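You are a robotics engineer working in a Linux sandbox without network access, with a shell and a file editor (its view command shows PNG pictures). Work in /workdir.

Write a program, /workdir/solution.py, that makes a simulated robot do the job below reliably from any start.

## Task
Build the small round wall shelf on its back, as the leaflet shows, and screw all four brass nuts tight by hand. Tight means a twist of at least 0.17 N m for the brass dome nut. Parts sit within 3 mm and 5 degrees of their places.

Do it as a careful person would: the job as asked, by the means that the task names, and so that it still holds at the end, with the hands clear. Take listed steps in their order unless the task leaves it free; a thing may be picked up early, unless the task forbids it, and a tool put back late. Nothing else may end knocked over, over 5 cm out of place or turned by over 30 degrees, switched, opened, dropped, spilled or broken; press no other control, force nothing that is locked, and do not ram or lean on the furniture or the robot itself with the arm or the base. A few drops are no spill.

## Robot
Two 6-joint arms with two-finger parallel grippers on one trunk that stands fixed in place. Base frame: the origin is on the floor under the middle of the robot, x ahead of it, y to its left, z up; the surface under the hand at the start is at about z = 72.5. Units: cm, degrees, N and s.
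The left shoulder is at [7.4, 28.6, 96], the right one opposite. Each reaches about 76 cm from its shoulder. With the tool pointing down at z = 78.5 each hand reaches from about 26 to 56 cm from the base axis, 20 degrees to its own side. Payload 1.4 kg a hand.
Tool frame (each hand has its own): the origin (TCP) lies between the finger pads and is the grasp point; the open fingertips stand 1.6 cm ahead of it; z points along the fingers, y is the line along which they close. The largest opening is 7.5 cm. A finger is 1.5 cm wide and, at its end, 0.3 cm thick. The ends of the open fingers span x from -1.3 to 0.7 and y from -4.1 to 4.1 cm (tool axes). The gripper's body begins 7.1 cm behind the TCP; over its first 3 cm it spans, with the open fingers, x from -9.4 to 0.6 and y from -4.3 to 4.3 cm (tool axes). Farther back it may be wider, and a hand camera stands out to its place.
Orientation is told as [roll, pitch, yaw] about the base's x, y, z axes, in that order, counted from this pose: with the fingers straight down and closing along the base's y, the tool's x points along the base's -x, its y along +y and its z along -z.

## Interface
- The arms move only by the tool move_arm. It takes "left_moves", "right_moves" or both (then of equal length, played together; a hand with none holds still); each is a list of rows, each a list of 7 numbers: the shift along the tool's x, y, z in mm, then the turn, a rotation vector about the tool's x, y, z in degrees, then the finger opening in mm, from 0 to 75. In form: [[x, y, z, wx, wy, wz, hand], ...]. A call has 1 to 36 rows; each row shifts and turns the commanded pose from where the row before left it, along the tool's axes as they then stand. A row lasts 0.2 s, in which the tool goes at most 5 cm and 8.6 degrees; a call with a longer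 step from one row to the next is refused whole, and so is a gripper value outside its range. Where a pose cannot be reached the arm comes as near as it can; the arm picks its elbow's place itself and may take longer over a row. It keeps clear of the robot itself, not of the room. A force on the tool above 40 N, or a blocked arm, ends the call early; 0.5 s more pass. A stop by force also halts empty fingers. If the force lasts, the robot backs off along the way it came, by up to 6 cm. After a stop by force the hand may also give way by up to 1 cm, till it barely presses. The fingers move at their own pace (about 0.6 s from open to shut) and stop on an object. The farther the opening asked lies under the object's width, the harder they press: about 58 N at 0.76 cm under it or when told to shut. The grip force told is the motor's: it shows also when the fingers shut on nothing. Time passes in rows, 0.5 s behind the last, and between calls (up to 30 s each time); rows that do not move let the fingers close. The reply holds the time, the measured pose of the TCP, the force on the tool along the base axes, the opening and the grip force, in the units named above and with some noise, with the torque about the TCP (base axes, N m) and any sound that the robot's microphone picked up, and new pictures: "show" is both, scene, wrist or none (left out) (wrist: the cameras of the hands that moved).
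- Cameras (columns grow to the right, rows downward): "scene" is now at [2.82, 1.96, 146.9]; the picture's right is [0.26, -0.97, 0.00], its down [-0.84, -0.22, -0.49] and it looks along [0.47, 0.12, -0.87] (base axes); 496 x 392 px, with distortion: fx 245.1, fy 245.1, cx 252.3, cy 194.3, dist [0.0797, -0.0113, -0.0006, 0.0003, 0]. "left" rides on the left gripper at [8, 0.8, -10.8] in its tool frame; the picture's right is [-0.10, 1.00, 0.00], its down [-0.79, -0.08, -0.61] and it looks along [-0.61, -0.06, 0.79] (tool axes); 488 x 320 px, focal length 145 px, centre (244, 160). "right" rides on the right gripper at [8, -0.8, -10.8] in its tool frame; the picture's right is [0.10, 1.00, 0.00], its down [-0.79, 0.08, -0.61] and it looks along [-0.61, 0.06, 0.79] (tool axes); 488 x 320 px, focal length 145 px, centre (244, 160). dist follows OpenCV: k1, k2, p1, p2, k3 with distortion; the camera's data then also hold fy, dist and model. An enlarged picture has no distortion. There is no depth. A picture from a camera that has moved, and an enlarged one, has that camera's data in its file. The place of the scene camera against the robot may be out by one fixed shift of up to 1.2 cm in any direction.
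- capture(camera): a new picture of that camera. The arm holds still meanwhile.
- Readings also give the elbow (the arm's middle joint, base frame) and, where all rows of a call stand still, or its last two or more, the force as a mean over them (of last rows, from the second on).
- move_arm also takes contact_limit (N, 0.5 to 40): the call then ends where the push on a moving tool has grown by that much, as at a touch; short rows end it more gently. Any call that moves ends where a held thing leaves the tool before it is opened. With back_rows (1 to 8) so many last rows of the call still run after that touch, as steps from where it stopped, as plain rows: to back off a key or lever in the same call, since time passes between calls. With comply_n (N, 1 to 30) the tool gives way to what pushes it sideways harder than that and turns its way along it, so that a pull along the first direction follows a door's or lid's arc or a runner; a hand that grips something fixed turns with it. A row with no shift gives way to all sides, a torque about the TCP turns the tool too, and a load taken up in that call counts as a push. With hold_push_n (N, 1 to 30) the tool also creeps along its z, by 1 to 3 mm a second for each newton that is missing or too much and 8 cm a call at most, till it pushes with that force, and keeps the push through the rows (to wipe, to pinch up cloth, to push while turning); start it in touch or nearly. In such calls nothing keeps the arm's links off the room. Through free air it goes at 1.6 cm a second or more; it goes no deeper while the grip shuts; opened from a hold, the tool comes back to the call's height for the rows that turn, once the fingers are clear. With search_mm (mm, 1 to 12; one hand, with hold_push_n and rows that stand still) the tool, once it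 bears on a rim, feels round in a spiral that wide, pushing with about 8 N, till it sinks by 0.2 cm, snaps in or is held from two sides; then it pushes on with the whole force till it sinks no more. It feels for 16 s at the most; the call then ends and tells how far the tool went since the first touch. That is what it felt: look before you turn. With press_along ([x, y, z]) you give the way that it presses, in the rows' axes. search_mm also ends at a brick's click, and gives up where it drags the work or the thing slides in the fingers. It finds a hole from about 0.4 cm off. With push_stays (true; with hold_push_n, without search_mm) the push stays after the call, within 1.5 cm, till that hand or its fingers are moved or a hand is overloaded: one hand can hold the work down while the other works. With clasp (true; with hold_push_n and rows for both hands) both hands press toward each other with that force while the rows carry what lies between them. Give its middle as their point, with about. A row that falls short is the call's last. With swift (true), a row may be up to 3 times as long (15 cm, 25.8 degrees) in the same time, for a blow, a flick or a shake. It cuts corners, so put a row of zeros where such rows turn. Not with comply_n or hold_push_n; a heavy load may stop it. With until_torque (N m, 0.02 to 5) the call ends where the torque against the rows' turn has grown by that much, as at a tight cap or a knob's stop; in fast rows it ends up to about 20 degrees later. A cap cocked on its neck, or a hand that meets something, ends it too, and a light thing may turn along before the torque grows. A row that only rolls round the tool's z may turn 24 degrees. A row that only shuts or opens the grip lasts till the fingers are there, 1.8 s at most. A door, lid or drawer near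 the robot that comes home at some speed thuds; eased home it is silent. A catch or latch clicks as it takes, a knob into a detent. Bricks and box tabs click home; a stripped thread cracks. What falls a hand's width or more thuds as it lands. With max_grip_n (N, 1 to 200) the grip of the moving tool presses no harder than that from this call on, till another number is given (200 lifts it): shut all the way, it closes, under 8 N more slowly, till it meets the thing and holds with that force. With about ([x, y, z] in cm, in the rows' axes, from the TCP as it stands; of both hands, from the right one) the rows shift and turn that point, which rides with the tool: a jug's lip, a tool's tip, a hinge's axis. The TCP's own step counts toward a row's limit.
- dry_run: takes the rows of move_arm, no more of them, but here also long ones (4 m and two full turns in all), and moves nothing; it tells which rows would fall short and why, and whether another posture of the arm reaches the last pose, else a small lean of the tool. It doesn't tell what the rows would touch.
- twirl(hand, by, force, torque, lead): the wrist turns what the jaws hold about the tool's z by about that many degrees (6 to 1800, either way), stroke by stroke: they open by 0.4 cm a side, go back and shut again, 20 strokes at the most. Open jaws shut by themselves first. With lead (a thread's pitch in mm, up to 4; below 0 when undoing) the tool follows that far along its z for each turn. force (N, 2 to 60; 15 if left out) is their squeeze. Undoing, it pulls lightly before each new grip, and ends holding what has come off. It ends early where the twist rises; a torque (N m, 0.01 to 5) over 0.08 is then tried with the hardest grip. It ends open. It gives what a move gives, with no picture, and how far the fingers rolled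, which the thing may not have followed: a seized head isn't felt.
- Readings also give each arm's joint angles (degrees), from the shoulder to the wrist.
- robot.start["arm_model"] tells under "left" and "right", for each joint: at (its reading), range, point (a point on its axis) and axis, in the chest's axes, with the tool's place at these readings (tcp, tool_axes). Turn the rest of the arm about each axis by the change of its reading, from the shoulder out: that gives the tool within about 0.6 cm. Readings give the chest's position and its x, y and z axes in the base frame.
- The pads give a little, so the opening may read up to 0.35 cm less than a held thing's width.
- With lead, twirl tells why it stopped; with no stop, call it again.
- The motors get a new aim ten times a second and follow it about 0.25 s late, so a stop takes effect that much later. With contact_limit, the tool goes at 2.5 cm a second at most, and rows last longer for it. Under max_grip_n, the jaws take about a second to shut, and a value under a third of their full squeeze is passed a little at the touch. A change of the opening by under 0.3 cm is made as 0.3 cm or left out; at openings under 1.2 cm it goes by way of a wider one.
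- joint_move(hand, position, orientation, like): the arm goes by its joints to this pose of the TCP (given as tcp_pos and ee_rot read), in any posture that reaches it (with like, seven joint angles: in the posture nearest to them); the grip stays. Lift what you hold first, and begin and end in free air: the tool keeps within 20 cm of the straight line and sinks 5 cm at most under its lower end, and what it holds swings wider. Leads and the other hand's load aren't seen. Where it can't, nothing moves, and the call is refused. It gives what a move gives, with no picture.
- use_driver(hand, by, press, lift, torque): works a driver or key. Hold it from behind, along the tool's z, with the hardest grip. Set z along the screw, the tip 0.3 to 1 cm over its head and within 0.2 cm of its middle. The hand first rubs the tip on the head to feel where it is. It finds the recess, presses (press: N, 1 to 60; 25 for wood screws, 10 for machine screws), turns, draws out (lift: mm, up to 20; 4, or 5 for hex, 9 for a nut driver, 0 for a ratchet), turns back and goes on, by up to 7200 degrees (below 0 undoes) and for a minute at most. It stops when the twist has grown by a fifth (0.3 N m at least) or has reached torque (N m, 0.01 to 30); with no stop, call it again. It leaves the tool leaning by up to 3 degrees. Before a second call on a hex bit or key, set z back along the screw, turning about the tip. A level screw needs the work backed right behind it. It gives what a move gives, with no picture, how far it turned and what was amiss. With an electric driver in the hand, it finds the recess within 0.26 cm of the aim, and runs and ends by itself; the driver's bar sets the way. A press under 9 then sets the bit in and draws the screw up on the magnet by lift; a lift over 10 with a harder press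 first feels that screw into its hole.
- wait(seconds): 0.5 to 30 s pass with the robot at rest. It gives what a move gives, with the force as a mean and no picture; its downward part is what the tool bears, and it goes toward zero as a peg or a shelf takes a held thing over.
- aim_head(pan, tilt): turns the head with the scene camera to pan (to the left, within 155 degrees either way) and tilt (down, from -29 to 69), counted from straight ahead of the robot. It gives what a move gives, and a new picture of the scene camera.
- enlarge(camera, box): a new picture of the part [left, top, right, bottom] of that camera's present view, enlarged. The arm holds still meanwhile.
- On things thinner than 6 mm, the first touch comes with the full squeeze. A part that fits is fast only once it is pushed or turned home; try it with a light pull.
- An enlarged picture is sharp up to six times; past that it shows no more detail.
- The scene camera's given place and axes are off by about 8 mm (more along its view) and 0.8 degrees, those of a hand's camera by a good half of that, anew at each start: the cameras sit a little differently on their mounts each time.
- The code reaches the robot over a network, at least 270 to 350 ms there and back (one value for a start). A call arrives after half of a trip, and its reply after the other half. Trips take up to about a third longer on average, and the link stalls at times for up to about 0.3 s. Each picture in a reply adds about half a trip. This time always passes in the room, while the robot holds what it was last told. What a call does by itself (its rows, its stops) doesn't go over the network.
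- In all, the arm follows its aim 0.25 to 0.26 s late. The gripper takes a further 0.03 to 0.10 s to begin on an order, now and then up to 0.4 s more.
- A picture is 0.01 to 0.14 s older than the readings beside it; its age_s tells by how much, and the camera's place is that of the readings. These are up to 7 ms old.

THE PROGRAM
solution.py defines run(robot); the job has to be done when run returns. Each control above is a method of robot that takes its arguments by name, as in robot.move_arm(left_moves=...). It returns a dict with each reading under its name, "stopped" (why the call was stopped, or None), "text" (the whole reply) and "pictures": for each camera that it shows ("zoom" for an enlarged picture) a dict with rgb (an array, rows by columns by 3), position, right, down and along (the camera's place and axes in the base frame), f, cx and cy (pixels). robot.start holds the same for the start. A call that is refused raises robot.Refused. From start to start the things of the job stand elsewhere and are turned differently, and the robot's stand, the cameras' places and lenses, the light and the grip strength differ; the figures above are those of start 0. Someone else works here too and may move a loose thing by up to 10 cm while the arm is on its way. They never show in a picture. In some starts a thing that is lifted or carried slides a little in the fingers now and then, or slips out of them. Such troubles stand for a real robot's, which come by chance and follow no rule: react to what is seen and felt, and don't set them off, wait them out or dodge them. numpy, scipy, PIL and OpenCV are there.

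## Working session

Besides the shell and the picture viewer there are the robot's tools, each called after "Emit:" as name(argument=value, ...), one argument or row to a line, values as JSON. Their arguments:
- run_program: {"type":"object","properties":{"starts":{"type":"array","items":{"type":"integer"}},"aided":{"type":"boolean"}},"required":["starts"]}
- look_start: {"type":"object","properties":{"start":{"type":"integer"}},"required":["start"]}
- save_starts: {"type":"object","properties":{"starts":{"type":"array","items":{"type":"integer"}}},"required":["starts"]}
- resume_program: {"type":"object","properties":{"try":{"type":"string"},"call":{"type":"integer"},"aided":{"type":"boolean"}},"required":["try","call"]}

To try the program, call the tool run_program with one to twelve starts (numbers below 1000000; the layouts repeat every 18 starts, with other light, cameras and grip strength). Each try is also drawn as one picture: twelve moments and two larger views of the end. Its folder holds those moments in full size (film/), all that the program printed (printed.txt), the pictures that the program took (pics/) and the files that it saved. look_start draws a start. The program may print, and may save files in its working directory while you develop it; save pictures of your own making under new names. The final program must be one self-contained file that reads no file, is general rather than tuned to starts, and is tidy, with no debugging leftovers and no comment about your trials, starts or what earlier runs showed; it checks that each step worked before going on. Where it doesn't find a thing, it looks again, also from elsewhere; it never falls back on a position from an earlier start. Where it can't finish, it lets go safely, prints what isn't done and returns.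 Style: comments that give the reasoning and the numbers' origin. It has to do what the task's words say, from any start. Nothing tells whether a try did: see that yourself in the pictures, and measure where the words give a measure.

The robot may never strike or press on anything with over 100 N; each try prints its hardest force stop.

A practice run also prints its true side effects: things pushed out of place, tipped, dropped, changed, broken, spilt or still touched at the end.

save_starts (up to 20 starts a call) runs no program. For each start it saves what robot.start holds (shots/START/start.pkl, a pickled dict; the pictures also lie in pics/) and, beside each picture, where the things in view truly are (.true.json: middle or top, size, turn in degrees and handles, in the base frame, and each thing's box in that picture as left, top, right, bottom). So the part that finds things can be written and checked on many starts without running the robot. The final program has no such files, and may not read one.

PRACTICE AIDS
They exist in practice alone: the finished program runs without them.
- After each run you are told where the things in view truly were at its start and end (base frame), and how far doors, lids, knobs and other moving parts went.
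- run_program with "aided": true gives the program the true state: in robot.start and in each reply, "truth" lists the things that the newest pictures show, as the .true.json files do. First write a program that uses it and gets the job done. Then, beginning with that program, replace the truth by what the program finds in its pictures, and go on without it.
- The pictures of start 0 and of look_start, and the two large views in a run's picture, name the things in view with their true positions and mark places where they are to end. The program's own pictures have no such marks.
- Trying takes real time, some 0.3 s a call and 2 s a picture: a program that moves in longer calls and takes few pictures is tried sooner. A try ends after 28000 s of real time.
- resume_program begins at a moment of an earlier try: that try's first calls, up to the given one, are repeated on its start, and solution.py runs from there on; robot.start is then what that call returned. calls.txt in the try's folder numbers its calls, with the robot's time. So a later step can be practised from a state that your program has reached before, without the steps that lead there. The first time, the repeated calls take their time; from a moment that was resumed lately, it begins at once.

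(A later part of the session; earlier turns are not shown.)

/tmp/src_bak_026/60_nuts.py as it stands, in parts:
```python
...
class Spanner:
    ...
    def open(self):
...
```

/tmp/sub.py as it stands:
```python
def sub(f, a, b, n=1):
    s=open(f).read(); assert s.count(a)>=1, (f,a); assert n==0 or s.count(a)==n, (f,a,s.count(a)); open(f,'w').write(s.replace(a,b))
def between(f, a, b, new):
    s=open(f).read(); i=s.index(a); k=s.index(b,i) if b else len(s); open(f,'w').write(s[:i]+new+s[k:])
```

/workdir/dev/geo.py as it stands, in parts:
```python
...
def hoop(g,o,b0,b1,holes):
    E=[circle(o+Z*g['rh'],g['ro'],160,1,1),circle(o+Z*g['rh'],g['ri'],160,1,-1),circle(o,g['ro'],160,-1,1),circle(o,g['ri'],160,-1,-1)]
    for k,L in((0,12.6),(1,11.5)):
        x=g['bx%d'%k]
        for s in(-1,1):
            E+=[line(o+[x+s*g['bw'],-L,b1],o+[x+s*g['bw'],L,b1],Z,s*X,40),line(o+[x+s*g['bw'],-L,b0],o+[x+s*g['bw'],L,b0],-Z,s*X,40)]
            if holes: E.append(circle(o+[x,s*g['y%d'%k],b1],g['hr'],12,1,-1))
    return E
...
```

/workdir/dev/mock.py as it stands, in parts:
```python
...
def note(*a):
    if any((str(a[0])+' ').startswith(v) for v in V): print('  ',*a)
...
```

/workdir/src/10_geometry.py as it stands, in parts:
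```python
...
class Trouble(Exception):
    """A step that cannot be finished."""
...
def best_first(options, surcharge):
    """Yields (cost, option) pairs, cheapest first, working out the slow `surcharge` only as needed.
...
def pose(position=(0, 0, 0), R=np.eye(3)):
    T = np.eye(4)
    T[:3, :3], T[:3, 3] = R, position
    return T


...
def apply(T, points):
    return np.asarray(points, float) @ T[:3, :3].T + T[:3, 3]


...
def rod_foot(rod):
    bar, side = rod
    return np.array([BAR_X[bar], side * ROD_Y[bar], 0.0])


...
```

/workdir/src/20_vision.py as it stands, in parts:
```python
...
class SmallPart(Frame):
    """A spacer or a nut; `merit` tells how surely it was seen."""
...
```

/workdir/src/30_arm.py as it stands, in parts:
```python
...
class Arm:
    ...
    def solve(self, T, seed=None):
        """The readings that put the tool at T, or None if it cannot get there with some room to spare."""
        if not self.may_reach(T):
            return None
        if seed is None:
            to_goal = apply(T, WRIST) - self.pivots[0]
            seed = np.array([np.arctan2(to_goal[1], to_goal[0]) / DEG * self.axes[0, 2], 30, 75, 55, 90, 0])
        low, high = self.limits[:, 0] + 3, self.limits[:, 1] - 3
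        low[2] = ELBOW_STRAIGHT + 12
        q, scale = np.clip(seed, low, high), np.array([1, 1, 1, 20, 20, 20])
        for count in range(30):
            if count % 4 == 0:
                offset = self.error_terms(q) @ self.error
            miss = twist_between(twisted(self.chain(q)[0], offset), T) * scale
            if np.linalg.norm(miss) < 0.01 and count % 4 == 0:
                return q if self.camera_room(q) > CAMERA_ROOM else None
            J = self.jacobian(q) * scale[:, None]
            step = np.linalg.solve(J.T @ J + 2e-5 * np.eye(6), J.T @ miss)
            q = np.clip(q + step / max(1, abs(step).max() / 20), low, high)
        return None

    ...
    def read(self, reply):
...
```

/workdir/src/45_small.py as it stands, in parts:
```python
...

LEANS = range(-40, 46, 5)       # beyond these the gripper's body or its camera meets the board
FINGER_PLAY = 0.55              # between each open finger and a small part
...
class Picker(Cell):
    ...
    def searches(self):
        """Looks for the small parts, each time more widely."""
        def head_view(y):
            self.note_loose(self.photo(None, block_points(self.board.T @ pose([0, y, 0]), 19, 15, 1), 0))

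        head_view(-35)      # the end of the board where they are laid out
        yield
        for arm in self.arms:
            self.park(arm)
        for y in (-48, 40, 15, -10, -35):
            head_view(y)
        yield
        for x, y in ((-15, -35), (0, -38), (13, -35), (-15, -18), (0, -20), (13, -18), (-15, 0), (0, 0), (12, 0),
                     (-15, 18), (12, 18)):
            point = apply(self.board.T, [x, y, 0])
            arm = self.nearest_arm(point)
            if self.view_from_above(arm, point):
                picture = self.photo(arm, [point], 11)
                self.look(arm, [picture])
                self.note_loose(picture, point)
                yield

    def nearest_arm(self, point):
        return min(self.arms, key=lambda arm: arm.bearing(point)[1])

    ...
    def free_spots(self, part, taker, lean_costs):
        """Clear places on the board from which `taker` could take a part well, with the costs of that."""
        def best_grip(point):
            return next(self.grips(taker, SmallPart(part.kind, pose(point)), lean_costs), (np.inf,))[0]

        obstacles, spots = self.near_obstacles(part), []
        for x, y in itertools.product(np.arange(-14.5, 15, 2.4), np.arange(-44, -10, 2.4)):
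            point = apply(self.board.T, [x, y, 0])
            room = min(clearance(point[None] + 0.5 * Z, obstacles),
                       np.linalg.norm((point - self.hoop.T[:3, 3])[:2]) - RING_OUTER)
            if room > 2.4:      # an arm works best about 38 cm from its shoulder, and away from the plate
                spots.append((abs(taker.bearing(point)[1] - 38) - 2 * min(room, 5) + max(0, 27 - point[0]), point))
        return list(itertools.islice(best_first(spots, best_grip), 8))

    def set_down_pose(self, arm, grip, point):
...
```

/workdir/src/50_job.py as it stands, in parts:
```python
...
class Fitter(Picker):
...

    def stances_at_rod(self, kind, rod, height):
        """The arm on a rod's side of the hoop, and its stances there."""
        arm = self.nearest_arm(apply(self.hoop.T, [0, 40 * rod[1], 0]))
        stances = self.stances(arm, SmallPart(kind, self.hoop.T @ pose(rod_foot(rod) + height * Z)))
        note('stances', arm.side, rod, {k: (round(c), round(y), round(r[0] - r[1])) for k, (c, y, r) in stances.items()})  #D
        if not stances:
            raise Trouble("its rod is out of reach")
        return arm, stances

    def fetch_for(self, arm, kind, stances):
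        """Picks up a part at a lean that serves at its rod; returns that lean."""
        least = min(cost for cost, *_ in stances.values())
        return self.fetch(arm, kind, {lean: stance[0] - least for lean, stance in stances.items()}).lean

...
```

```bash
cd /workdir && python3 - <<'E'
exec(open('/tmp/sub.py').read())
sub('src/45_small.py','''        return list(itertools.islice(best_first(spots, best_grip), 8))
''','''        spots.sort(key=lambda spot: spot[0])
        return list(itertools.islice(best_first(spots[:24], best_grip), 8))
''')
between('src/50_job.py','    def stances_at_rod(','    def fetch_for(','''    def stances_at_rod(self, kind, rod, height):
        """The arm for a rod and its stances there. The arm that is far from the parts may need them passed over."""
        part = SmallPart(kind, self.hoop.T @ pose(rod_foot(rod) + height * Z))
        handy = self.nearest_arm(apply(self.board.T, PARTS_END * Y))
        stances = {arm: self.stances(arm, part) for arm in self.arms}
        options = [(cost + 12 * (arm is not handy), arm) for arm in self.arms for cost, *_ in stances[arm].values()]
        if not options:
            raise Trouble("its rod is out of reach")
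        _, arm = min(options, key=lambda option: option[0])
        note('stances', arm.side, rod, {k: (round(c), round(y), round(r[0] - r[1])) for k, (c, y, r) in stances[arm].items()})  #D
        return arm, stances[arm]

''')
sub('src/45_small.py','''        head_view(-35)      # the end of the board where they are laid out
''','''        head_view(PARTS_END)
''')
sub('src/45_small.py','''        for y in (-48, 40, 15, -10, -35):
''','''        for y in (-48, 40, 15, -10, PARTS_END):
''')
sub('src/45_small.py','''LEANS = range(-40, 46, 5)       # beyond these''','''PARTS_END = -35                 # where along the board the small parts are laid out
LEANS = range(-40, 46, 5)       # beyond these''')
sub('src/30_arm.py','''        for count in range(30):
            if count % 4 == 0:''','''        for count in range(21):
            if count % 4 == 0:''')
E
(TO=280 python3 -u dev/mock.py 026_start29 > /tmp/m29.txt 2>&1 &  TO=280 python3 -u dev/mock.py 026_start34 > /tmp/m34.txt 2>&1; wait); cut -c1-150 /tmp/m29.txt;  cut -c1-150 /tmp/m34.txt
```

```text
   grip -3 0 [0.  0.  7.8] [ 0.    0.26 -0.97] [  2.79  13.   130.82  19.77  89.9    3.2 ]
   grip -3 0 [0.  0.  7.8] [ 0.    0.26 -0.97] [  2.79  13.   130.82  19.77  89.9    3.2 ]
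   grip is [ 0.  0.  0. -0.  0.  0.]
the long plank 0s
   grip -8 0 [0.  0.  7.8] [ 0.    0.17 -0.98] [ 14.64  18.68 122.73  27.53  91.85  14.84]
   grip -8 0 [0.  0.  7.8] [ 0.    0.17 -0.98] [ 14.64  18.68 122.73  27.53  91.85  14.84]
   grip is [ 0.  0.  0. -0.  0.  0.]
the short plank 1s
   stances right (0, -1) {0: (10, 28, 180), 5: (8, 28, 180), 10: (5, 28, 180), 15: (2, 28, 180), 20: (0, 28, 180), 25: (2, 28, 180), 30: (5, 28, 180),
   direct right yaw -5 lean 20 cost 0
the far right spacer 4s
   stances right (1, -1) {0: (10, 42, 180), 5: (8, 42, 180), 10: (5, 42, 180), 15: (2, 42, 180), 20: (0, 42, 180), 25: (2, 42, 90), 30: (9, 57, 75)}
   direct right yaw -36 lean 10 cost 22
the near right spacer 7s
   stances right (0, 1) {20: (10, 50, 90), 25: (2, 50, 105), 30: (5, 50, 120), 35: (8, 50, 120), 40: (10, 50, 90), 45: (12, 50, 120)}
   direct right yaw -77 lean 25 cost 30
the far left spacer 10s
   stances right (1, 1) {5: (8, 61, 180), 10: (5, 61, 180), 15: (2, 61, 180), 20: (0, 61, 180), 25: (2, 61, 105), 30: (5, 61, 90), 35: (8, 61, 90), 40
   relay right yaw -23 lean -30 cost 65 to [ 49.14 -31.    73.4 ] [-0.14 -0.48 -0.87]
   direct right yaw -1 lean 20 cost 0
the near left spacer 16s
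   grip -8 0 [5.   0.23 1.2 ] [ 0.   -0.26 -0.97] [ -6.7   34.54 114.01  34.76  74.56 -96.09]
   grip -8 0 [5.   0.23 1.2 ] [ 0.   -0.26 -0.97] [ -6.7   34.54 114.01  34.76  74.56 -96.09]
   grip is [-0.  0. -0. -0.  0.  0.]
   PRESS left [-7.    6.2   0.82] [ 0.23 -0.26 -0.94]
   PRESS left [-7.    3.11  0.82] [ 0.21 -0.27 -0.94]
the front hoop 20s
   stances right (0, -1) {0: (22, 28, 180), 5: (20, 28, 180), 10: (17, 28, 180), 15: (15, 28, 180), 20: (12, 28, 180), 25: (15, 28, 180), 30: (17, 28,
   direct right yaw -18 lean 20 cost 0
the far right nut 23s
   stances right (1, -1) {0: (22, 42, 180), 5: (20, 42, 180), 10: (17, 42, 180), 15: (15, 42, 180), 20: (12, 42, 180), 25: (15, 42, 180), 30: (17, 42,
   direct right yaw -14 lean 20 cost 0
the near right nut 27s
   stances right (0, 1) {20: (34, 50, 90), 25: (23, 50, 105), 30: (23, 50, 120), 35: (26, 50, 120), 40: (28, 50, 120), 45: (31, 50, 120)}
   direct right yaw -22 lean 25 cost 10
the far left nut 31s
   stances right (1, 1) {5: (20, 61, 180), 10: (17, 61, 180), 15: (15, 61, 180), 20: (12, 61, 180), 25: (15, 61, 180), 30: (17, 61, 180)}
   direct right yaw -49 lean 5 cost 15
the near left nut 35s
the check of the far left nut 35s
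the check of the near right nut 35s
the check of the far right nut 35s
LEFT [] least camera room 99
   grip 32 0 [ 0.  -2.   7.8] [ 0.    0.57 -0.82] [ 39.85   8.7  140.95  -1.31 112.11  30.46]
   grip 32 0 [ 0.  -2.   7.8] [ 0.    0.57 -0.82] [ 39.85   8.7  140.95  -1.31 112.11  30.46]
   grip is [ 0.  0.  0. -0.  0. -0.]
the long plank 2s
   grip 7 0 [0.  0.  7.8] [ 0.    0.42 -0.91] [ 43.1   22.85 117.41  17.52 107.38  36.37]
   grip 7 0 [0.  0.  7.8] [ 0.    0.42 -0.91] [ 43.1   22.85 117.41  17.52 107.38  36.37]
   grip is [ 0.  0.  0. -0.  0. -0.]
the short plank 2s
   stances right (0, -1) {10: (9, 44, 180), 15: (2, 44, 180), 20: (0, 44, 180), 25: (2, 44, 165), 30: (5, 44, 165), 35: (8, 44, 150), 40: (10, 44, 150
   direct right yaw 20 lean 20 cost 0
the far right spacer 6s
   stances right (1, -1) {0: (10, 57, 180), 5: (8, 57, 180), 10: (5, 57, 180), 15: (2, 57, 180), 20: (0, 57, 180), 25: (2, 57, 105), 30: (5, 57, 90), 
   direct right yaw 15 lean 20 cost 0
the near right spacer 8s
   stances left (0, 1) {0: (10, -8, 180), 5: (8, -8, 180), 10: (5, -8, 180), 15: (2, -8, 180), 20: (0, -8, 180), 25: (2, -8, 180), 30: (5, -8, 180), 3
   direct left yaw -52 lean 35 cost 11
the far left spacer 10s
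   stances right (1, 1) {30: (17, 67, 45), 35: (8, 67, 45), 40: (10, 67, 45), 45: (12, 67, 45)}
   direct right yaw 114 lean 45 cost 49
the near left spacer 13s
   grip 6 0 [ 5.   -0.28  1.18] [-0.    0.17 -0.98] [ -17.01   37.21  112.38   27.82  100.61 -104.95]
   grip 6 0 [ 5.   -0.28  1.18] [-0.    0.17 -0.98] [ -17.01   37.21  112.38   27.82  100.61 -104.95]
   grip is [-0.   -0.01 -0.   -0.01  0.   -0.  ]
   PRESS left [-7.    6.2   0.82] [ 0.31 -0.14 -0.94]
   PRESS left [-7.    3.11  0.82] [ 0.29 -0.17 -0.94]
the front hoop 18s
   stances right (0, -1) {10: (21, 44, 180), 15: (15, 44, 180), 20: (12, 44, 180), 25: (16, 44, 165), 30: (18, 44, 165), 35: (22, 44, 150), 40: (25, 4
   direct right yaw 8 lean 20 cost 0
the far right nut 22s
   stances right (1, -1) {0: (22, 57, 180), 5: (20, 57, 180), 10: (17, 57, 180), 15: (15, 57, 180), 20: (12, 57, 180), 25: (15, 57, 180), 30: (17, 57,
   direct right yaw 8 lean 20 cost 0
the near right nut 26s
   stances left (0, 1) {0: (22, -8, 180), 5: (20, -8, 180), 10: (17, -8, 180), 15: (15, -8, 180), 20: (12, -8, 180), 25: (15, -8, 180), 30: (17, -8, 1
   direct left yaw -65 lean 35 cost 13
the far left nut 29s
   stances left (1, 1) {0: (22, -17, 180), 5: (20, -17, 180), 10: (17, -17, 180), 15: (15, -17, 180), 20: (12, -17, 180), 25: (19, -17, 180), 30: (26,
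the near left nut: no nut could be picked up
   TROUBLE the near left nut Trouble('no nut could be picked up')
   stances left (1, 1) {0: (22, -17, 180), 5: (20, -17, 180), 10: (17, -17, 180), 15: (15, -17, 180), 20: (12, -17, 180), 25: (19, -17, 180), 30: (26,
the near left nut: no nut could be picked up
   TROUBLE the near left nut Trouble('no nut could be picked up')
   stances left (1, 1) {0: (22, -17, 180), 5: (20, -17, 180), 10: (17, -17, 180), 15: (15, -17, 180), 20: (12, -17, 180), 25: (19, -17, 180), 30: (26,
Timeout (0:04:40)!
Thread 0x00007f1517718780 (most recent call first):
  File "<string>", line 332 in <genexpr>
  File "<string>", line 332 in clearance
  File "<string>", line 1405 in room_for
  File "<string>", line 1411 in awkwardness
  File "<string>", line 1431 in <lambda>
  File "<string>", line 38 in best_first
  File "<string>", line 1535 in best_grip
  File "<string>", line 38 in best_first
  File "<string>", line 1545 in free_spots
  File "<string>", line 1577 in relay
  File "<string>", line 1618 in fetch
  File "<string>", line 2014 in fetch_for
  File "<string>", line 2199 in fit_nut
  File "<string>", line 2254 in attempt
  File "<string>", line 2265 in build
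  File "/workdir/dev/mock.py", line 57 in <module>
```

```bash
cd /workdir && ls && ls src dev && wc -l src/*.py && cat /tmp/sub.py && cat dev/s1.py
```

```text
dev
pics
runs
shots
solution.py
src
start0
dev:
arm0.py
base.py
bias.py
build.py
cal.pkl
cal.py
cal2.py
cal3.py
calls.py
col.py
fing.py
fits.py
g.pkl
geo.py
geo2.py
geo3.py
geo4.py
harness.py
kin.py
lib.py
m.png
m2.png
mock.py
mont.py
n.sh
p1.py
pm.py
reach.py
refit.py
s1.py
s2.py
t1.py
t_gauge.py
t_plan.py
t_spots.py
t_st.py
vis0.py

src:
10_geometry.py
20_vision.py
30_arm.py
40_cell.py
45_small.py
50_job.py
60_nuts.py
70_run.py
   336 src/10_geometry.py
   360 src/20_vision.py
   375 src/30_arm.py
   288 src/40_cell.py
   263 src/45_small.py
   408 src/50_job.py
   128 src/60_nuts.py
   110 src/70_run.py
  2268 total
def sub(f, a, b, n=1):
    s=open(f).read(); assert s.count(a)>=1, (f,a); assert n==0 or s.count(a)==n, (f,a,s.count(a)); open(f,'w').write(s.replace(a,b))
def between(f, a, b, new):
    s=open(f).read(); i=s.index(a); k=s.index(b,i) if b else len(s); open(f,'w').write(s[:i]+new+s[k:])
def upgrade(j):
    if not hasattr(j, 'seats'):
        j.seats = {p: pose([x, 0, PLANK_SEAT]) for p, x in zip(j.planks, BAR_X)}; j.seats[j.front] = pose(FRONT_SEAT * Z); j.tried = set()
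        for a in j.arms: a.adrift = False
        for t in j.things:
            if t.parent is j.hoop and t.local[2, 3] > 0.5: t.local = shifted(t.local, 0.07 * Z)
def dev_run(robot, j):
    if j is None:
        j = Job(robot); j.prepare(); j.done = 0; checkpoint(j, 'survey')
    left = j.build()
    j.clear_hands(); j.photo(None, outline_points(j.hoop, j.front)); print('LEFT', left)
```

```bash
cd /workdir && cat src/10_geometry.py src/30_arm.py
```

```text
"""Builds the small round wall shelf: two planks, four spacers, the front hoop, four nuts.

The holes are only 1.5 mm wider than the rods, while the arms are soft and their
readings are out by millimetres and degrees. So every fit is steered by sight:
edge models of the parts are fitted to enlarged pictures, which gives the parts'
places and the hands' true poses, and the joints are then nudged into line.

Units are cm and degrees. Poses are 4 x 4 matrices in the base frame. A twist is a
shift (cm) and a turn (radians) about a pose's own origin, along the base's axes.
"""
import itertools

import cv2
import numpy as np
from scipy.spatial.transform import Rotation

X, Y, Z = np.eye(3)
DEG = np.pi / 180


class Trouble(Exception):
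    """A step that cannot be finished."""


class Dropped(Trouble):
    """What a hand held has left it."""


def best_first(options, surcharge):
    """Yields (cost, option) pairs, cheapest first, working out the slow `surcharge` only as needed.

    An infinite surcharge rules an option out.
    """
    ready = []
    for cost, option in sorted(options, key=lambda pair: pair[0]):
        while ready and ready[0][0] <= cost:
            yield ready.pop(0)
        extra = surcharge(option)
        if extra < np.inf:
            ready = sorted([*ready, (cost + extra, option)], key=lambda pair: pair[0])
    yield from ready


def cheapest(options, surcharge):
    return next(best_first(options, surcharge), (np.inf, None))


# ---------------------------------------------------------------- poses

def unit(v):
    return v / np.maximum(np.linalg.norm(v, axis=-1, keepdims=True), 1e-9)


def turn(vector):
    """The rotation matrix of a rotation vector in radians."""
    return cv2.Rodrigues(np.asarray(vector, float))[0]


def turn_vector(R):
    return Rotation.from_matrix(R).as_rotvec()


def pose(position=(0, 0, 0), R=np.eye(3)):
    T = np.eye(4)
    T[:3, :3], T[:3, 3] = R, position
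    return T


def inverse(T):
    return pose(-T[:3, :3].T @ T[:3, 3], T[:3, :3].T)


def apply(T, points):
    return np.asarray(points, float) @ T[:3, :3].T + T[:3, 3]


def twisted(T, twist):
    return pose(T[:3, 3] + twist[:3], turn(twist[3:]) @ T[:3, :3])


def twist_between(start, end):
    return np.r_[end[:3, 3] - start[:3, 3], turn_vector(end[:3, :3] @ start[:3, :3].T)]


def shifted(T, shift):
    return pose(T[:3, 3] + shift, T[:3, :3])


def heading(T):
    """The direction of a pose's x axis seen from above, in degrees."""
    return np.arctan2(T[1, 0], T[0, 0]) / DEG


def wrapped(degrees):
    return (degrees + 180) % 360 - 180


def upright(position, yaw=0.0):
    return pose(position, turn(Z * yaw * DEG))


def spread(shift, angle):
    """The covariance of a twist with these deviations (cm, degrees; one or three of each)."""
    return np.diag(np.r_[np.ones(3) * shift, np.ones(3) * angle * DEG] ** 2)


def sliding(shift, angle):
    """The covariance of a thing that may slide and turn on its level support."""
    return spread([shift, shift, 1e-3], [1e-3, 1e-3, angle])


FINGERS_DOWN = np.diag([-1.0, 1.0, -1.0])


def hand_axes(yaw, lean):
    """Tool axes with the fingers leaning `lean` degrees from straight down toward `yaw`.

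    The lean is about the closing line, so the pads stay upright and so does what they hold.
    """
    return turn(Z * yaw * DEG) @ turn(-Y * lean * DEG) @ FINGERS_DOWN


# ---------------------------------------------------------------- the parts' shapes
# Sizes as measured in pictures from many sides. A part's origin is the middle of its underside.

RING_OUTER, RING_INNER, HOOP_THICK = 15.44, 14.59, 0.82
BAR_X, BAR_HALF = (5.0, -7.0), 0.76             # the long bar and the short bar
ROD_Y, ROD_RADIUS, ROD_TOP = (11.2, 9.4), 0.29, 13.6
HOLE_RADIUS = 0.375
PLANK_HALF, PLANK_THICK, PLANK_HIGH = (13.1, 11.9), 1.39, 10.0
SPACER_RADIUS, SPACER_HIGH, SPACER_BORE = 0.805, 1.0, 0.355
NUT_RADIUS, NUT_SIDE, NUT_HIGH = 1.24, 1.24, 1.7
BOARD_HALF, BOARD_THICK = (17.0, 47.0), 0.9
BOARD_OFFSET = 4.0                              # from the back hoop's middle to the board's, toward the front hoop
FRONT_HOOP_REST = 1.77                          # height of the blocks under the front hoop
# The blocks on the board, as (x, y, half length, half width, height): they hold the planks and bear the front hoop.
BLOCKS = ([(x, y + gap, 1.2, 0.5, 2.18) for x in (-6, 6) for y in (-25, -31.5) for gap in (-1.3, 1.3)]
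          + [(x, y, 1.15, 1.15, FRONT_HOOP_REST) for x in BAR_X for y in (24, 36)])
# Edges are rounded, so parts touch up to 1 mm outside their outlines. These are the heights, as
# pictures give them, at which a part rests on its seat and at which it meets a rod's tip.
PLANK_SEAT, SPACER_SEAT, FRONT_SEAT, NUT_SEAT = np.cumsum([0.97, PLANK_HIGH, SPACER_HIGH, HOOP_THICK])
ROD_TIP = ROD_TOP + 0.1
PLANK_WEIGHT, HOOP_WEIGHT = (1.7, 1.55), 1.7    # N, from how far the wrist sags under each
TABLE_Z = 72.5                                  # from the robot's description
RODS = [(bar, side) for bar in (0, 1) for side in (-1, 1)]


def rod_foot(rod):
    bar, side = rod
    return np.array([BAR_X[bar], side * ROD_Y[bar], 0.0])


SAMPLE = 0.2    # spacing of the points along a modelled edge


def straight_edge(a, b, face_1, face_2, trim=0.12):
    """Edge points as rows of (point, tangent, one face's normal, the other's).

    A normal's length is its face's width: a face too thin to resolve blurs the edge.
    """
    a, b = np.asarray(a, float), np.asarray(b, float)
    length = np.linalg.norm(b - a)
    along = np.linspace(trim, length - trim, max(2, int(length / SAMPLE)))
    points = a + along[:, None] * unit(b - a)
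    return np.stack(np.broadcast_arrays(points, unit(b - a), face_1, face_2), 1)


def round_edge(centre, radius, face_1, face_2):
    """A level circular edge; each face's normal is given as (outward, upward)."""
    count = max(28, int(2 * np.pi * radius / SAMPLE))
    angle = (np.arange(count) + 0.5) * 2 * np.pi / count
    out = np.stack([np.cos(angle), np.sin(angle), 0 * angle], 1)
    return np.stack([centre + radius * out, np.cross(Z, out),
                     face_1[0] * out + face_1[1] * Z, face_2[0] * out + face_2[1] * Z], 1)


def box_edges(low, high):
    size, edges = np.subtract(high, low), []
    for k in range(3):
        i, j = (k + 1) % 3, (k + 2) % 3
        for side_i in (0, 1):
            for side_j in (0, 1):
                a = low + np.eye(3)[i] * size[i] * side_i + np.eye(3)[j] * size[j] * side_j
                edges.append(straight_edge(a, a + np.eye(3)[k] * size[k],
                                           np.eye(3)[i] * (2 * side_i - 1) * size[j],
                                           np.eye(3)[j] * (2 * side_j - 1) * size[i]))
    return edges


def box_solid(low, high, inset=0.03):
    """A convex solid as planes (A, b) with A p <= b inside; the inset spares its own edges."""
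    return np.r_[np.eye(3), -np.eye(3)], np.r_[high, np.negative(low)] - inset


def post_solid(foot, radius, height):
    angle = np.arange(12) * np.pi / 6
    A = np.r_[np.stack([np.cos(angle), np.sin(angle), 0 * angle], 1), [Z, -Z]]
    return A, A @ foot + np.r_[np.full(12, 0.93 * radius), height - 0.03, -0.03]


def placed(solid, T):
    A = solid[0] @ T[:3, :3].T
    return A, solid[1] + A @ T[:3, 3]


class Shape:
    """Fixed edges, the solids that hide things, upright cylinders (foot, radius, height) and the holes' mouths."""

    def __init__(self, edges, solids=(), posts=(), holes=((0, 0, 0),), ring=False):
        self.edges, self.solids, self.posts, self.holes, self.ring = np.concatenate(edges), solids, posts, holes, ring

    def edges_from(self, eye):
        """All edges as seen from a point: a cylinder's outline moves with the eye."""
        edges = [self.edges]
        for foot, radius, height in self.posts:
            to_eye = (eye - foot) * [1, 1, 0]
            near = min(radius / max(np.linalg.norm(to_eye), 1e-3), 1.0)
            to_eye = unit(to_eye)
            for side in (-1, 1):
                a = foot + radius * (near * to_eye + side * np.sqrt(1 - near ** 2) * np.cross(Z, to_eye))
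                edges.append(straight_edge(a, a + height * Z, 4 * radius * to_eye, -to_eye))
        return np.concatenate(edges)


def hoop_shape(holes):
    wide, edges, solids = RING_OUTER - RING_INNER, [], []
    for z, up in ((HOOP_THICK, wide), (0, -wide)):
        edges.append(round_edge(z * Z, RING_OUTER, (0, up), (HOOP_THICK, 0)))
        inner = round_edge(z * Z, RING_INNER, (0, up), (-HOOP_THICK, 0))
        edges.append(inner[np.abs(inner[:, 0, :1] - BAR_X).min(1) > BAR_HALF + 0.2])
    for x in BAR_X:
        half = np.sqrt(RING_INNER ** 2 - (abs(x) + BAR_HALF) ** 2)
        low, high = np.array([x - BAR_HALF, -half, 0]), np.array([x + BAR_HALF, half, HOOP_THICK])
        edges += box_edges(low, high)[4:8]      # the four that run along the bar
        solids.append(box_solid(low, high))
    if holes:
        edges += [round_edge(rod_foot(rod) + HOOP_THICK * Z, HOLE_RADIUS, (0, 1), (0, 1)) for rod in RODS]
    return Shape(edges, solids, holes=[rod_foot(rod) for rod in RODS], ring=True)


def rod_shape(rod):
    foot = rod_foot(rod) + HOOP_THICK * Z
    height = ROD_TOP - HOOP_THICK
    return Shape([round_edge(foot + (height - 0.06) * Z, ROD_RADIUS - 0.03, (0, 1), (0, 1))],
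                 [post_solid(foot, ROD_RADIUS, height - 0.06)], [(foot, ROD_RADIUS, height)])


def plank_shape(bar):
    """The plank runs along its own y, as it does on the hoop."""
    high = np.array([PLANK_THICK / 2, PLANK_HALF[bar], PLANK_HIGH])
    low = high * [-1, -1, 0]
    holes = [side * ROD_Y[bar] * Y for side in (-1, 1)]
    rims = [round_edge(hole + PLANK_HIGH * Z, HOLE_RADIUS, (0, 1), (0, 1)) for hole in holes]
    return Shape(box_edges(low, high) + rims, [box_solid(low, high)], holes=holes)


def spacer_shape():
    wall, foot, edges = SPACER_RADIUS - SPACER_BORE, np.zeros(3), []
    for centre, up in ((SPACER_HIGH * Z, 1), (foot, -1)):
        edges += [round_edge(centre, SPACER_RADIUS, (0, up * wall), (SPACER_HIGH, 0)),
                  round_edge(centre, SPACER_BORE, (0, up), (0, up))]
    return Shape(edges, [post_solid(foot, SPACER_RADIUS, SPACER_HIGH)], [(foot, SPACER_RADIUS, SPACER_HIGH)])


def nut_shape():
    """The nut's twelve flats are taken as round; its dome only hides things."""
    foot = np.zeros(3)
    return Shape([round_edge(NUT_SIDE * Z, NUT_RADIUS, (0.3, 0.95), (NUT_SIDE, 0)),
                  round_edge(foot, NUT_RADIUS, (0, -1), (NUT_SIDE, 0))],
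                 [post_solid(foot, NUT_RADIUS, NUT_SIDE), post_solid(foot, 0.8, NUT_HIGH - 0.08)],
                 [(foot, NUT_RADIUS, NUT_SIDE)])


# The small parts: shape, radius and height of the side that the fingers hold.
SMALL = {"spacer": (spacer_shape(), SPACER_RADIUS, SPACER_HIGH), "nut": (nut_shape(), NUT_RADIUS, NUT_SIDE)}


def blocks_shape():
    corners = [(np.array([x - dx, y - dy, 0]), np.array([x + dx, y + dy, height])) for x, y, dx, dy, height in BLOCKS]
    return Shape([edge for box in corners for edge in box_edges(*box)], [box_solid(*box) for box in corners])


def board_shape():
    """The job board; its origin is the middle of its top face."""
    high = np.r_[BOARD_HALF, 0.0]
    return Shape(box_edges(-high - BOARD_THICK * Z, high), [box_solid(-high - BOARD_THICK * Z, high)])


# A finger's outline as its hand camera sees it: (tool x, distance out from the pad, tool z).
FINGER = np.array([[0.6, 0, 1.65], [-0.44, 0, 1.68], [-1.68, 0, 0.4], [-3.7, 0.08, -2.8],
                   [0.6, 0.3, 1.57], [0.58, 0.78, -1.04], [0.56, 2.16, -4.3]])
FINGER_LINES = ((0, 1), (1, 2), (2, 3), (4, 5), (5, 6), (0, 4))
FINGERTIP = 1.65    # how far the fingers reach past the TCP


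def fingers_shape(width):
    corners = [(FINGER + Y * width / 2) * [1, side, 1] for side in (-1, 1)]
    toward_camera = np.array([3.0, 0, -4.0])
    return Shape([straight_edge(c[a], c[b], toward_camera, toward_camera, 0.08)
                  for c in corners for a, b in FINGER_LINES])


def gripper_solids(width):
    """The fingers, the gripper's body and its motor, a little oversize, in the tool's frame."""
    solids = [box_solid([-9.6, -6.6, -11.5], [0.9, 6.6, -6.0]), box_solid([-8, -3.6, -22], [-0.8, 3.6, -11])]
    for side in (-1, 1):
        for z_low, z_high, thick, flare in ((-1.0, 1.85, 0.95, 0.18), (-7.0, -1.0, 0.95, 0.43)):
            A = np.array([X, Z, -Z, -side * Y, [0, side, flare], [-1, 0, 0.62]])
            solids.append((A, np.array([0.72, z_high, -z_low, 0.06 - width / 2,
                                        width / 2 + thick - flare, 2.05])))
    return solids


TIP_POINTS = 16     # so many of the gripper's points belong to the fingers' ends, and come first


def gripper_points(width, camera):
    """Points over the outside of the fingers, the gripper and its camera, in the tool's frame."""
    tip = [[0.6, 0.3, 1.65], [-0.45, 0.3, 1.65], [0.6, 0, 1.65], [-0.45, 0, 1.65], [0.6, 0.55, 0.3],
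           [-1.7, 0.55, 0.4], [0.6, 0.8, -1], [-2.6, 0.8, -1]]
    root = [[0.6, 1.5, -2.7], [-3.7, 1.5, -2.8], [0.6, 2.2, -4.3], [-3, 2.2, -4.3], [-6, 2.2, -4.3],
            [0.6, 2.2, -6], [-4, 2.2, -6], [-8.5, 2.2, -6]]
    fingers = [(np.array(part) + Y * width / 2) * [1, side, 1] for part in (tip, root) for side in (-1, 1)]
    body = [[x, y, z] for x in (-9.4, -7, -4.4, -2, 0.6) for y in np.linspace(-5, 5, 9) for z in (-7.1, -9, -11)]
    motor = [[-4.4 + 3.6 * np.cos(a), 3.6 * np.sin(a), z] for a in np.arange(8) * np.pi / 4 for z in (-14, -19, -24)]
    cube = [apply(camera, [x, y, z]) for x in (-1.4, 0, 1.4) for y in (-1.4, 0, 1.4) for z in (-2.6, -1.2, 0.2)]
    return np.concatenate([*fingers, body, motor, cube])


def clearance(points, solids):
    """How far the nearest of the points is from the nearest of the solids (never overrated)."""
    return min((points @ A.T - b).max(1).min() for A, b in solids)


# The plate that carries both arms, as the head camera shows it.
PLATE = box_solid([-20, -42, 86], [15.8, 42, 89.5])


# ---------------------------------------------------------------- the arms
# Each joint is a spring between its command and its reading, with dry friction. All
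# figures are per joint, shoulder to wrist, from watching the joints follow commands.

STIFFNESS = np.array([80, 80, 80, 5.2, 5.2, 5.2]) * DEG     # N m a degree
DEAD_BAND = np.array([0.4, 1.5, 0.95, 0.75, 0.65, 0.68])    # degrees that a moving joint trails
PULSE_FLOOR = np.array([0.9, 2.9, 1.85, 1.25, 1.1, 1.2])    # a one-row pulse under this moves nothing
PULSE_GAIN = np.array([0.4, 0.9, 0.9, 0.4, 0.4, 0.4])       # degrees moved for each degree beyond it
ELBOW_STRAIGHT = 13.8
CAMERA_ROOM = 8.3       # the robot will not bring a hand's camera within 7 cm of its own arm's middle line
WRIST, WRIST_REACH = np.array([-4.4, 0, -20]), 59   # the wrist in the tool's frame, and a bound on its reach
SHOULDER, ELBOW = np.eye(6)[1:3]    # a degree of the joint that lowers the whole arm, and of the one that folds it
< truncated lines 351-424 >
..., [0 * R, R * 0.6 * DEG]]),  # the gripper's seat
            base * [0.9, 0.9, 0.5, 0.6, 0.6, 0.8]])                 # the arm's stand, as the head sees it

    def predict(self, q):
        """Where the tool truly is at these readings, as far as is known."""
        return twisted(self.chain(q)[0], self.error_terms(q) @ self.error)

    def may_reach(self, T):
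        return np.linalg.norm(apply(T, WRIST) - self.pivots[1]) < WRIST_REACH

    def camera_room(self, q):
        """How far the hand's camera is from the upper arm and from the post under the shoulder."""
        T, points, _ = self.chain(q)
        to_camera = apply(T, self.camera.local[:3, 3]) - points[1]
        return min(np.linalg.norm(to_camera - link * np.clip(to_camera @ link / (link @ link), 0, 1))
                   for link in (points[2] - points[1], -7 * Z))

    def unfolded(self, q, room):
        """A posture with the elbow opened as far as it takes to give the camera so much room."""
        while q[2] > 90 and self.camera_room(q) < room:
            q = q - ELBOW
        return q

    def solve(self, T, seed=None):
        """The readings that put the tool at T, or None if it cannot get there with some room to spare."""
        if not self.may_reach(T):
            return None
        if seed is None:
            to_goal = apply(T, WRIST) - self.pivots[0]
            seed = np.array([np.arctan2(to_goal[1], to_goal[0]) / DEG * self.axes[0, 2], 30, 75, 55, 90, 0])
        low, high = self.limits[:, 0] + 3, self.limits[:, 1] - 3
        low[2] = ELBOW_STRAIGHT + 12
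        q, scale = np.clip(seed, low, high), np.array([1, 1, 1, 20, 20, 20])
        for count in range(21):
            if count % 4 == 0:
                offset = self.error_terms(q) @ self.error
            miss = twist_between(twisted(self.chain(q)[0], offset), T) * scale
            if np.linalg.norm(miss) < 0.01 and count % 4 == 0:
                return q if self.camera_room(q) > CAMERA_ROOM else None
            J = self.jacobian(q) * scale[:, None]
            step = np.linalg.solve(J.T @ J + 2e-5 * np.eye(6), J.T @ miss)
            q = np.clip(q + step / max(1, abs(step).max() / 20), low, high)
        return None

    # ---- readings

    def read_pose(self, reply):
        R = Rotation.from_euler("xyz", reply[self.side + "_ee_rot"], degrees=True).as_matrix()
        return pose(reply[self.side + "_tcp_pos"], R @ FINGERS_DOWN)

    def read(self, reply):
        # The angles come in tenths of a degree; the pose, in tenths of a millimetre, sharpens them.
        q = np.array(reply[self.side + "_joint angles"])[self.JOINTS]
        scale = 1 / np.array([0.012, 0.012, 0.012, 0.04 * DEG, 0.04 * DEG, 0.04 * DEG])
        miss = twist_between(self.chain(q)[0], self.read_pose(reply))
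        q = q + np.linalg.lstsq(np.r_[self.jacobian(q) * scale[:, None], np.eye(6) / 0.04],
                                np.r_[miss * scale, np.zeros(6)], rcond=None)[0]
        # What was learnt about this one posture fades as the joints move on.
        moved = np.linalg.norm(q - self.q)
        keep = np.ones(len(self.error))
        keep[:6] = np.exp(-moved / 30 - 0.04 * min(moved / 0.1, 1))
        self.error = self.error * keep
        self.error_cov = self.error_cov * np.outer(keep, keep) + np.diag(1 - keep ** 2)
        self.q, self.width = q, reply[self.side + "_width"]
        self.moment = np.array(reply[self.side + "_moment"])
        self.update_tool()

    def update_tool(self):
        terms = self.error_terms(self.q)
        self.tool.local = self.predict(self.q)
        self.tool.cov = terms @ self.error_cov @ terms.T

    def doubt(self, factor):
        self.error_cov = self.error_cov * factor

    def learn(self):
        """Takes a fit of the tool's frame into the error model (a Kalman update)."""
        terms = self.error_terms(self.q)
        expected = terms @ self.error_cov @ terms.T
        gain = self.error_cov @ terms.T @ np.linalg.inv(expected)
        self.error = self.error + gain @ (twist_between(self.chain(self.q)[0], self.tool.local) - terms @ self.error)
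        self.error_cov = self.error_cov - gain @ (expected - self.tool.cov) @ gain.T

    def bearing(self, point):
        """The direction from the shoulder to a point, in degrees, and how far it is on the level."""
        x, y, _ = point - self.pivots[0]
        return np.arctan2(y, x) / DEG, np.hypot(x, y)

    def strain(self, poses):
        """A cost for working at these poses, from how near the joints come to their ends."""
        q, cost = None, 0
        for T in poses:
            q = self.solve(T, q)
            if q is None:
                return np.inf
            room = np.minimum(q - self.limits[:, 0], self.limits[:, 1] - q)
            cost = max(cost, max(0, 55 - q[2], q[2] - 140) + 2 * (14 - room).clip(0).sum())
        return cost

    def solids(self):
        """The arm's links and gripper, a little oversize."""
        _, points, _ = self.chain(self.q)
        joints = [*points[1:4], apply(self.tool.T, [-4.4, 0, -12])]
        solids = [placed(solid, self.tool.T) for solid in gripper_solids(self.width)]
        for a, b in zip(joints, joints[1:]):
            along = unit(b - a)
            across = unit(np.cross(along, [0.1, 1, 0.1]))
            box = box_solid([-5, -5, -5], [5, 5, np.linalg.norm(b - a) + 3])
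            solids.append(placed(box, pose(a, np.transpose([np.cross(across, along), across, along]))))
        return solids

    def points(self, width=None):
        """Points over the hand and what it holds, in the tool's frame."""
        points = gripper_points(self.width if width is None else width, self.camera.local)
        if self.held is not None:
            points = np.r_[points, apply(self.held.local, self.held.shape.edges[::9, 0])]
        return points

    # ---- moves

    def resting(self, q):
        """The command under which the joints rest at q in the middle of their dead bands."""
        return q + self.bias + self.load_torque(q) / STIFFNESS

    def play(self, commands, **options):
        """Sends joint commands as rows, one each or more for a long step; returns whether all of them ran."""
        rows, T, stride = [], self.chain(self.command)[0], 3 if options.get("swift") else 1
        for command in commands:
            command = np.clip(command, self.limits[:, 0] + 0.3, self.limits[:, 1] - 0.3)
            step = twist_between(T, self.chain(command)[0])
            length = max(np.linalg.norm(step[:3]) / ROW_SHIFT, np.linalg.norm(step[3:]) / DEG / ROW_TURN)
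            count = 1 + int(1.02 * length / stride)
            for between in np.linspace(self.command, command, count + 1)[1:]:
                following = self.chain(between)[0]
                local = inverse(T) @ following
                rows.append(np.r_[local[:3, 3] * 10, turn_vector(local[:3, :3]) / DEG, self.opening * 10].tolist())
                T = following
            self.command = command
        for first in range(0, len(rows), 36):
            reply = self.robot.move_arm(**{self.side + "_moves": rows[first:first + 36]}, **options)
            self.read(reply)
            done = not reply["stopped"] and "out of reach" not in reply["text"]
            if not done:
                note('STOPPED', reply["stopped"], [l for l in reply["text"].splitlines() if 'reach' in l], self.q)  #D
                # The robot now commands about the pose that it reads.
                self.command, self.adrift = self.q, True
            if self.held is not None and self.width < self.held_width / 2:
                self.held.attach(None, spread(0.1, 1))
                self.load = self.held = None
                raise Dropped("a part slipped out of the fingers")
            if not done:
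                return False
        return True

    def jump(self, q):
        """Goes to a posture through free air. The goal is absolute, so the command is known afterwards."""
        T = self.chain(q)[0]
        angles = Rotation.from_matrix(T[:3, :3] @ FINGERS_DOWN).as_euler("xyz", degrees=True)
        reply = self.robot.joint_move(hand=self.side, position=T[:3, 3].tolist(), orientation=angles.tolist(),
                                      like=np.insert(q, 2, 0).tolist())
        self.command, self.bias, self.adrift = q, np.zeros(6), False
        self.read(reply)

    def follow(self, path, free=True, push=0.0, wiggle=False, **options):
        """Runs through postures, one a row, leading each joint by its friction, and comes to rest.

        In `free` air, whatever a joint falls short by is taken into its bias.
        On the way the big joints `push` down with so many newtons, and go on so during a `wiggle`.
        """
        path = np.array([self.q, *path])
        ahead = path[np.minimum(np.arange(1, len(path)) + 1, len(path) - 1)] - path[:-1]
        way = np.where(abs(ahead) > 0.01, np.sign(ahead), 0) * (np.ptp(path, axis=0) > 0.15)
        lead = -push * self.jacobian(self.q)[2] / DEG / 100 / STIFFNESS * [1, 1, 1, 0, 0, 0]
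        commands = [self.resting(q) + self.band * w + lead for q, w in zip(path[1:], way)]
        if wiggle:
            commands += [commands[-1] + point for point in WIGGLE for _ in range(2)] + commands[-1:]
        done = self.play(commands + commands[-1:] * 3 + [self.resting(path[-1])], **options)
        dlog(self, path, way[-1], commands[-1], free)  #D
        if done and free:
            short = np.clip(path[-1] - self.q, -1.5, 1.5)
            self.bias += 0.55 * short
            self.band = np.clip(self.band + 0.12 * short * way[-1], 0.6 * DEAD_BAND, 1.8 * DEAD_BAND)
        return done

    def ramp(self, start, end, speed=3.0):
        """Postures from one to another, about `speed` cm or twice as many degrees a row, easing in at the end."""
        step = twist_between(self.chain(start)[0], self.chain(end)[0])
        length = max(np.linalg.norm(step[:3]), np.linalg.norm(step[3:]) / DEG / 2, abs(end - start).max() / 2)
        count = int(length / speed) + 2
        shares = np.r_[np.arange(1, count - 1), count - 1.3, count - 1] / (count - 1)
        return [start + share * (end - start) for share in shares]

    def line(self, T, speed=1.5, start=None):
        """Postures along a straight line of the tool to T, as far as it is in reach."""
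        start = q = self.q if start is None else start
        begin, path = self.predict(q), []
        step = twist_between(begin, T)
        count = 1 + int(max(np.linalg.norm(step[:3]), np.linalg.norm(step[3:]) / DEG / 2) / speed)
        for k in range(1, count + 1):
            q = self.solve(twisted(begin, step * k / count), q)
            if q is None:
                break
            path.append(q)
        return path or [start]

    def rise(self, q, height, speed=2.0):
        """Postures that take the hand straight up till all of it is above a height; out of reach, on an arc."""
        points = self.points()
        T = self.predict(q)
        lack = height - apply(T, points)[:, 2].min()
        path = [q] + (self.line(shifted(T, lack * Z), speed, q) if lack > 0.3 else [])
        while apply(self.predict(path[-1]), points)[:, 2].min() < height - 0.4 and len(path) < 25:
            path.append(path[-1] - 2 * SHOULDER)
        return path

    def pulse(self, step):
        """Moves joints by fractions of a degree: a command held would stick, then slip too far."""
        before, way = self.q, np.sign(step) * (abs(step) > 0.035)
        kick = way * (self.floor + abs(step) / PULSE_GAIN)
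        self.play([self.resting(before), self.resting(before) + kick, self.resting(before + step * abs(way))])
        moved = (self.q - before) * way
        lack = np.where(moved > 0.05, (abs(step) - moved) / PULSE_GAIN, 0.25 + abs(step)).clip(-1, 1)
        self.bias += 0.45 * lack * way
        self.floor = np.clip(self.floor + 0.2 * lack * abs(way), 0.6 * PULSE_FLOOR, 1.8 * PULSE_FLOOR)

    def miss(self, T, at, gap=None):
        """The twist that a point of the tool lacks to be at T, and how the joints change it.

        With a `gap`, the tool is to stand that far above T, on the arc along which the
        shoulder alone will lower it.
        """
        here = apply(self.tool.T, at)
        miss, J = np.r_[apply(T, at) - here, twist_between(self.tool.T, T)[3:]], self.jacobian(self.q, here)
        if gap is not None:
            along_arc = np.eye(6) - np.outer(J[:, 1] / J[2, 1] * [1, 1, 0, 1, 1, 1], np.eye(6)[2])
            miss, J = along_arc @ miss + gap * np.eye(6)[2], along_arc @ J
        return miss, J

    def settle(self, T, tolerance, at=np.zeros(3), gap=None, tries=7):
        """Steers by the readings till the tool is at T within a tolerance (three shifts, three turns).

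        The wrist moves finely and the big joints in jumps, so as few of those as will do are used.
        """
        scale = 1 / (np.array(tolerance) * [1, 1, 1, DEG, DEG, DEG])
        for attempt in range(tries + 1):
            miss, J = self.miss(T, at, gap)
            miss, J = miss * scale, J * scale[:, None]
            note('   settle', miss / scale / [1, 1, 1, DEG, DEG, DEG])  #D
            if abs(miss).max() < 1 or attempt == tries:
                return abs(miss).max()
            for joints in ([3, 4, 5], [2, 3, 4, 5], [0, 2, 3, 4, 5], range(6)):
                step, part = np.zeros(6), J[:, joints]
                step[joints] = np.linalg.solve(part.T @ part + 0.02 * np.eye(len(joints)), part.T @ miss)
                if abs(miss - J @ step).max() < 0.75:
                    break
            before = self.q  #D
            if abs(step).max() > 1.3:
                self.follow(self.ramp(self.q, self.q + step / max(1, abs(step).max() / 12)))
            else:
                self.pulse(step)
            note('      step', step, 'got', self.q - before)  #D

    def grip(self, part, width, weight, middle):
        """Shuts the fingers on a part that is so wide; returns whether they found it."""
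        self.set_opening(0, 5)
        note('width', self.width)  #D
        if abs(self.width - width) > PAD_GIVE:
            return False
        self.taken_from = part.T
        part.attach(self.tool, spread([0.15, 0.15, 0.15], [1, 1, 1]))
        self.held, self.held_width, self.load = part, self.width, (weight, apply(part.local, middle))
        return True

    def let_go(self, opening):
        """Takes the strain off the joints, so that the hand does not spring away, and opens."""
        if self.held is not None:
            self.held.attach(None, spread(0.1, 1))
        self.load = self.held = None
        if abs(self.command - self.resting(self.q)).max() > 0.8:
            self.play([self.resting(self.q)] * 2)
        self.set_opening(opening)

    def lift(self, height, speed=1.5):
        self.follow(self.rise(self.q, apply(self.tool.T, self.points())[:, 2].min() + height, speed))

    def set_opening(self, opening, rows=2):
        self.opening = opening
        self.play([self.command] * rows)
```

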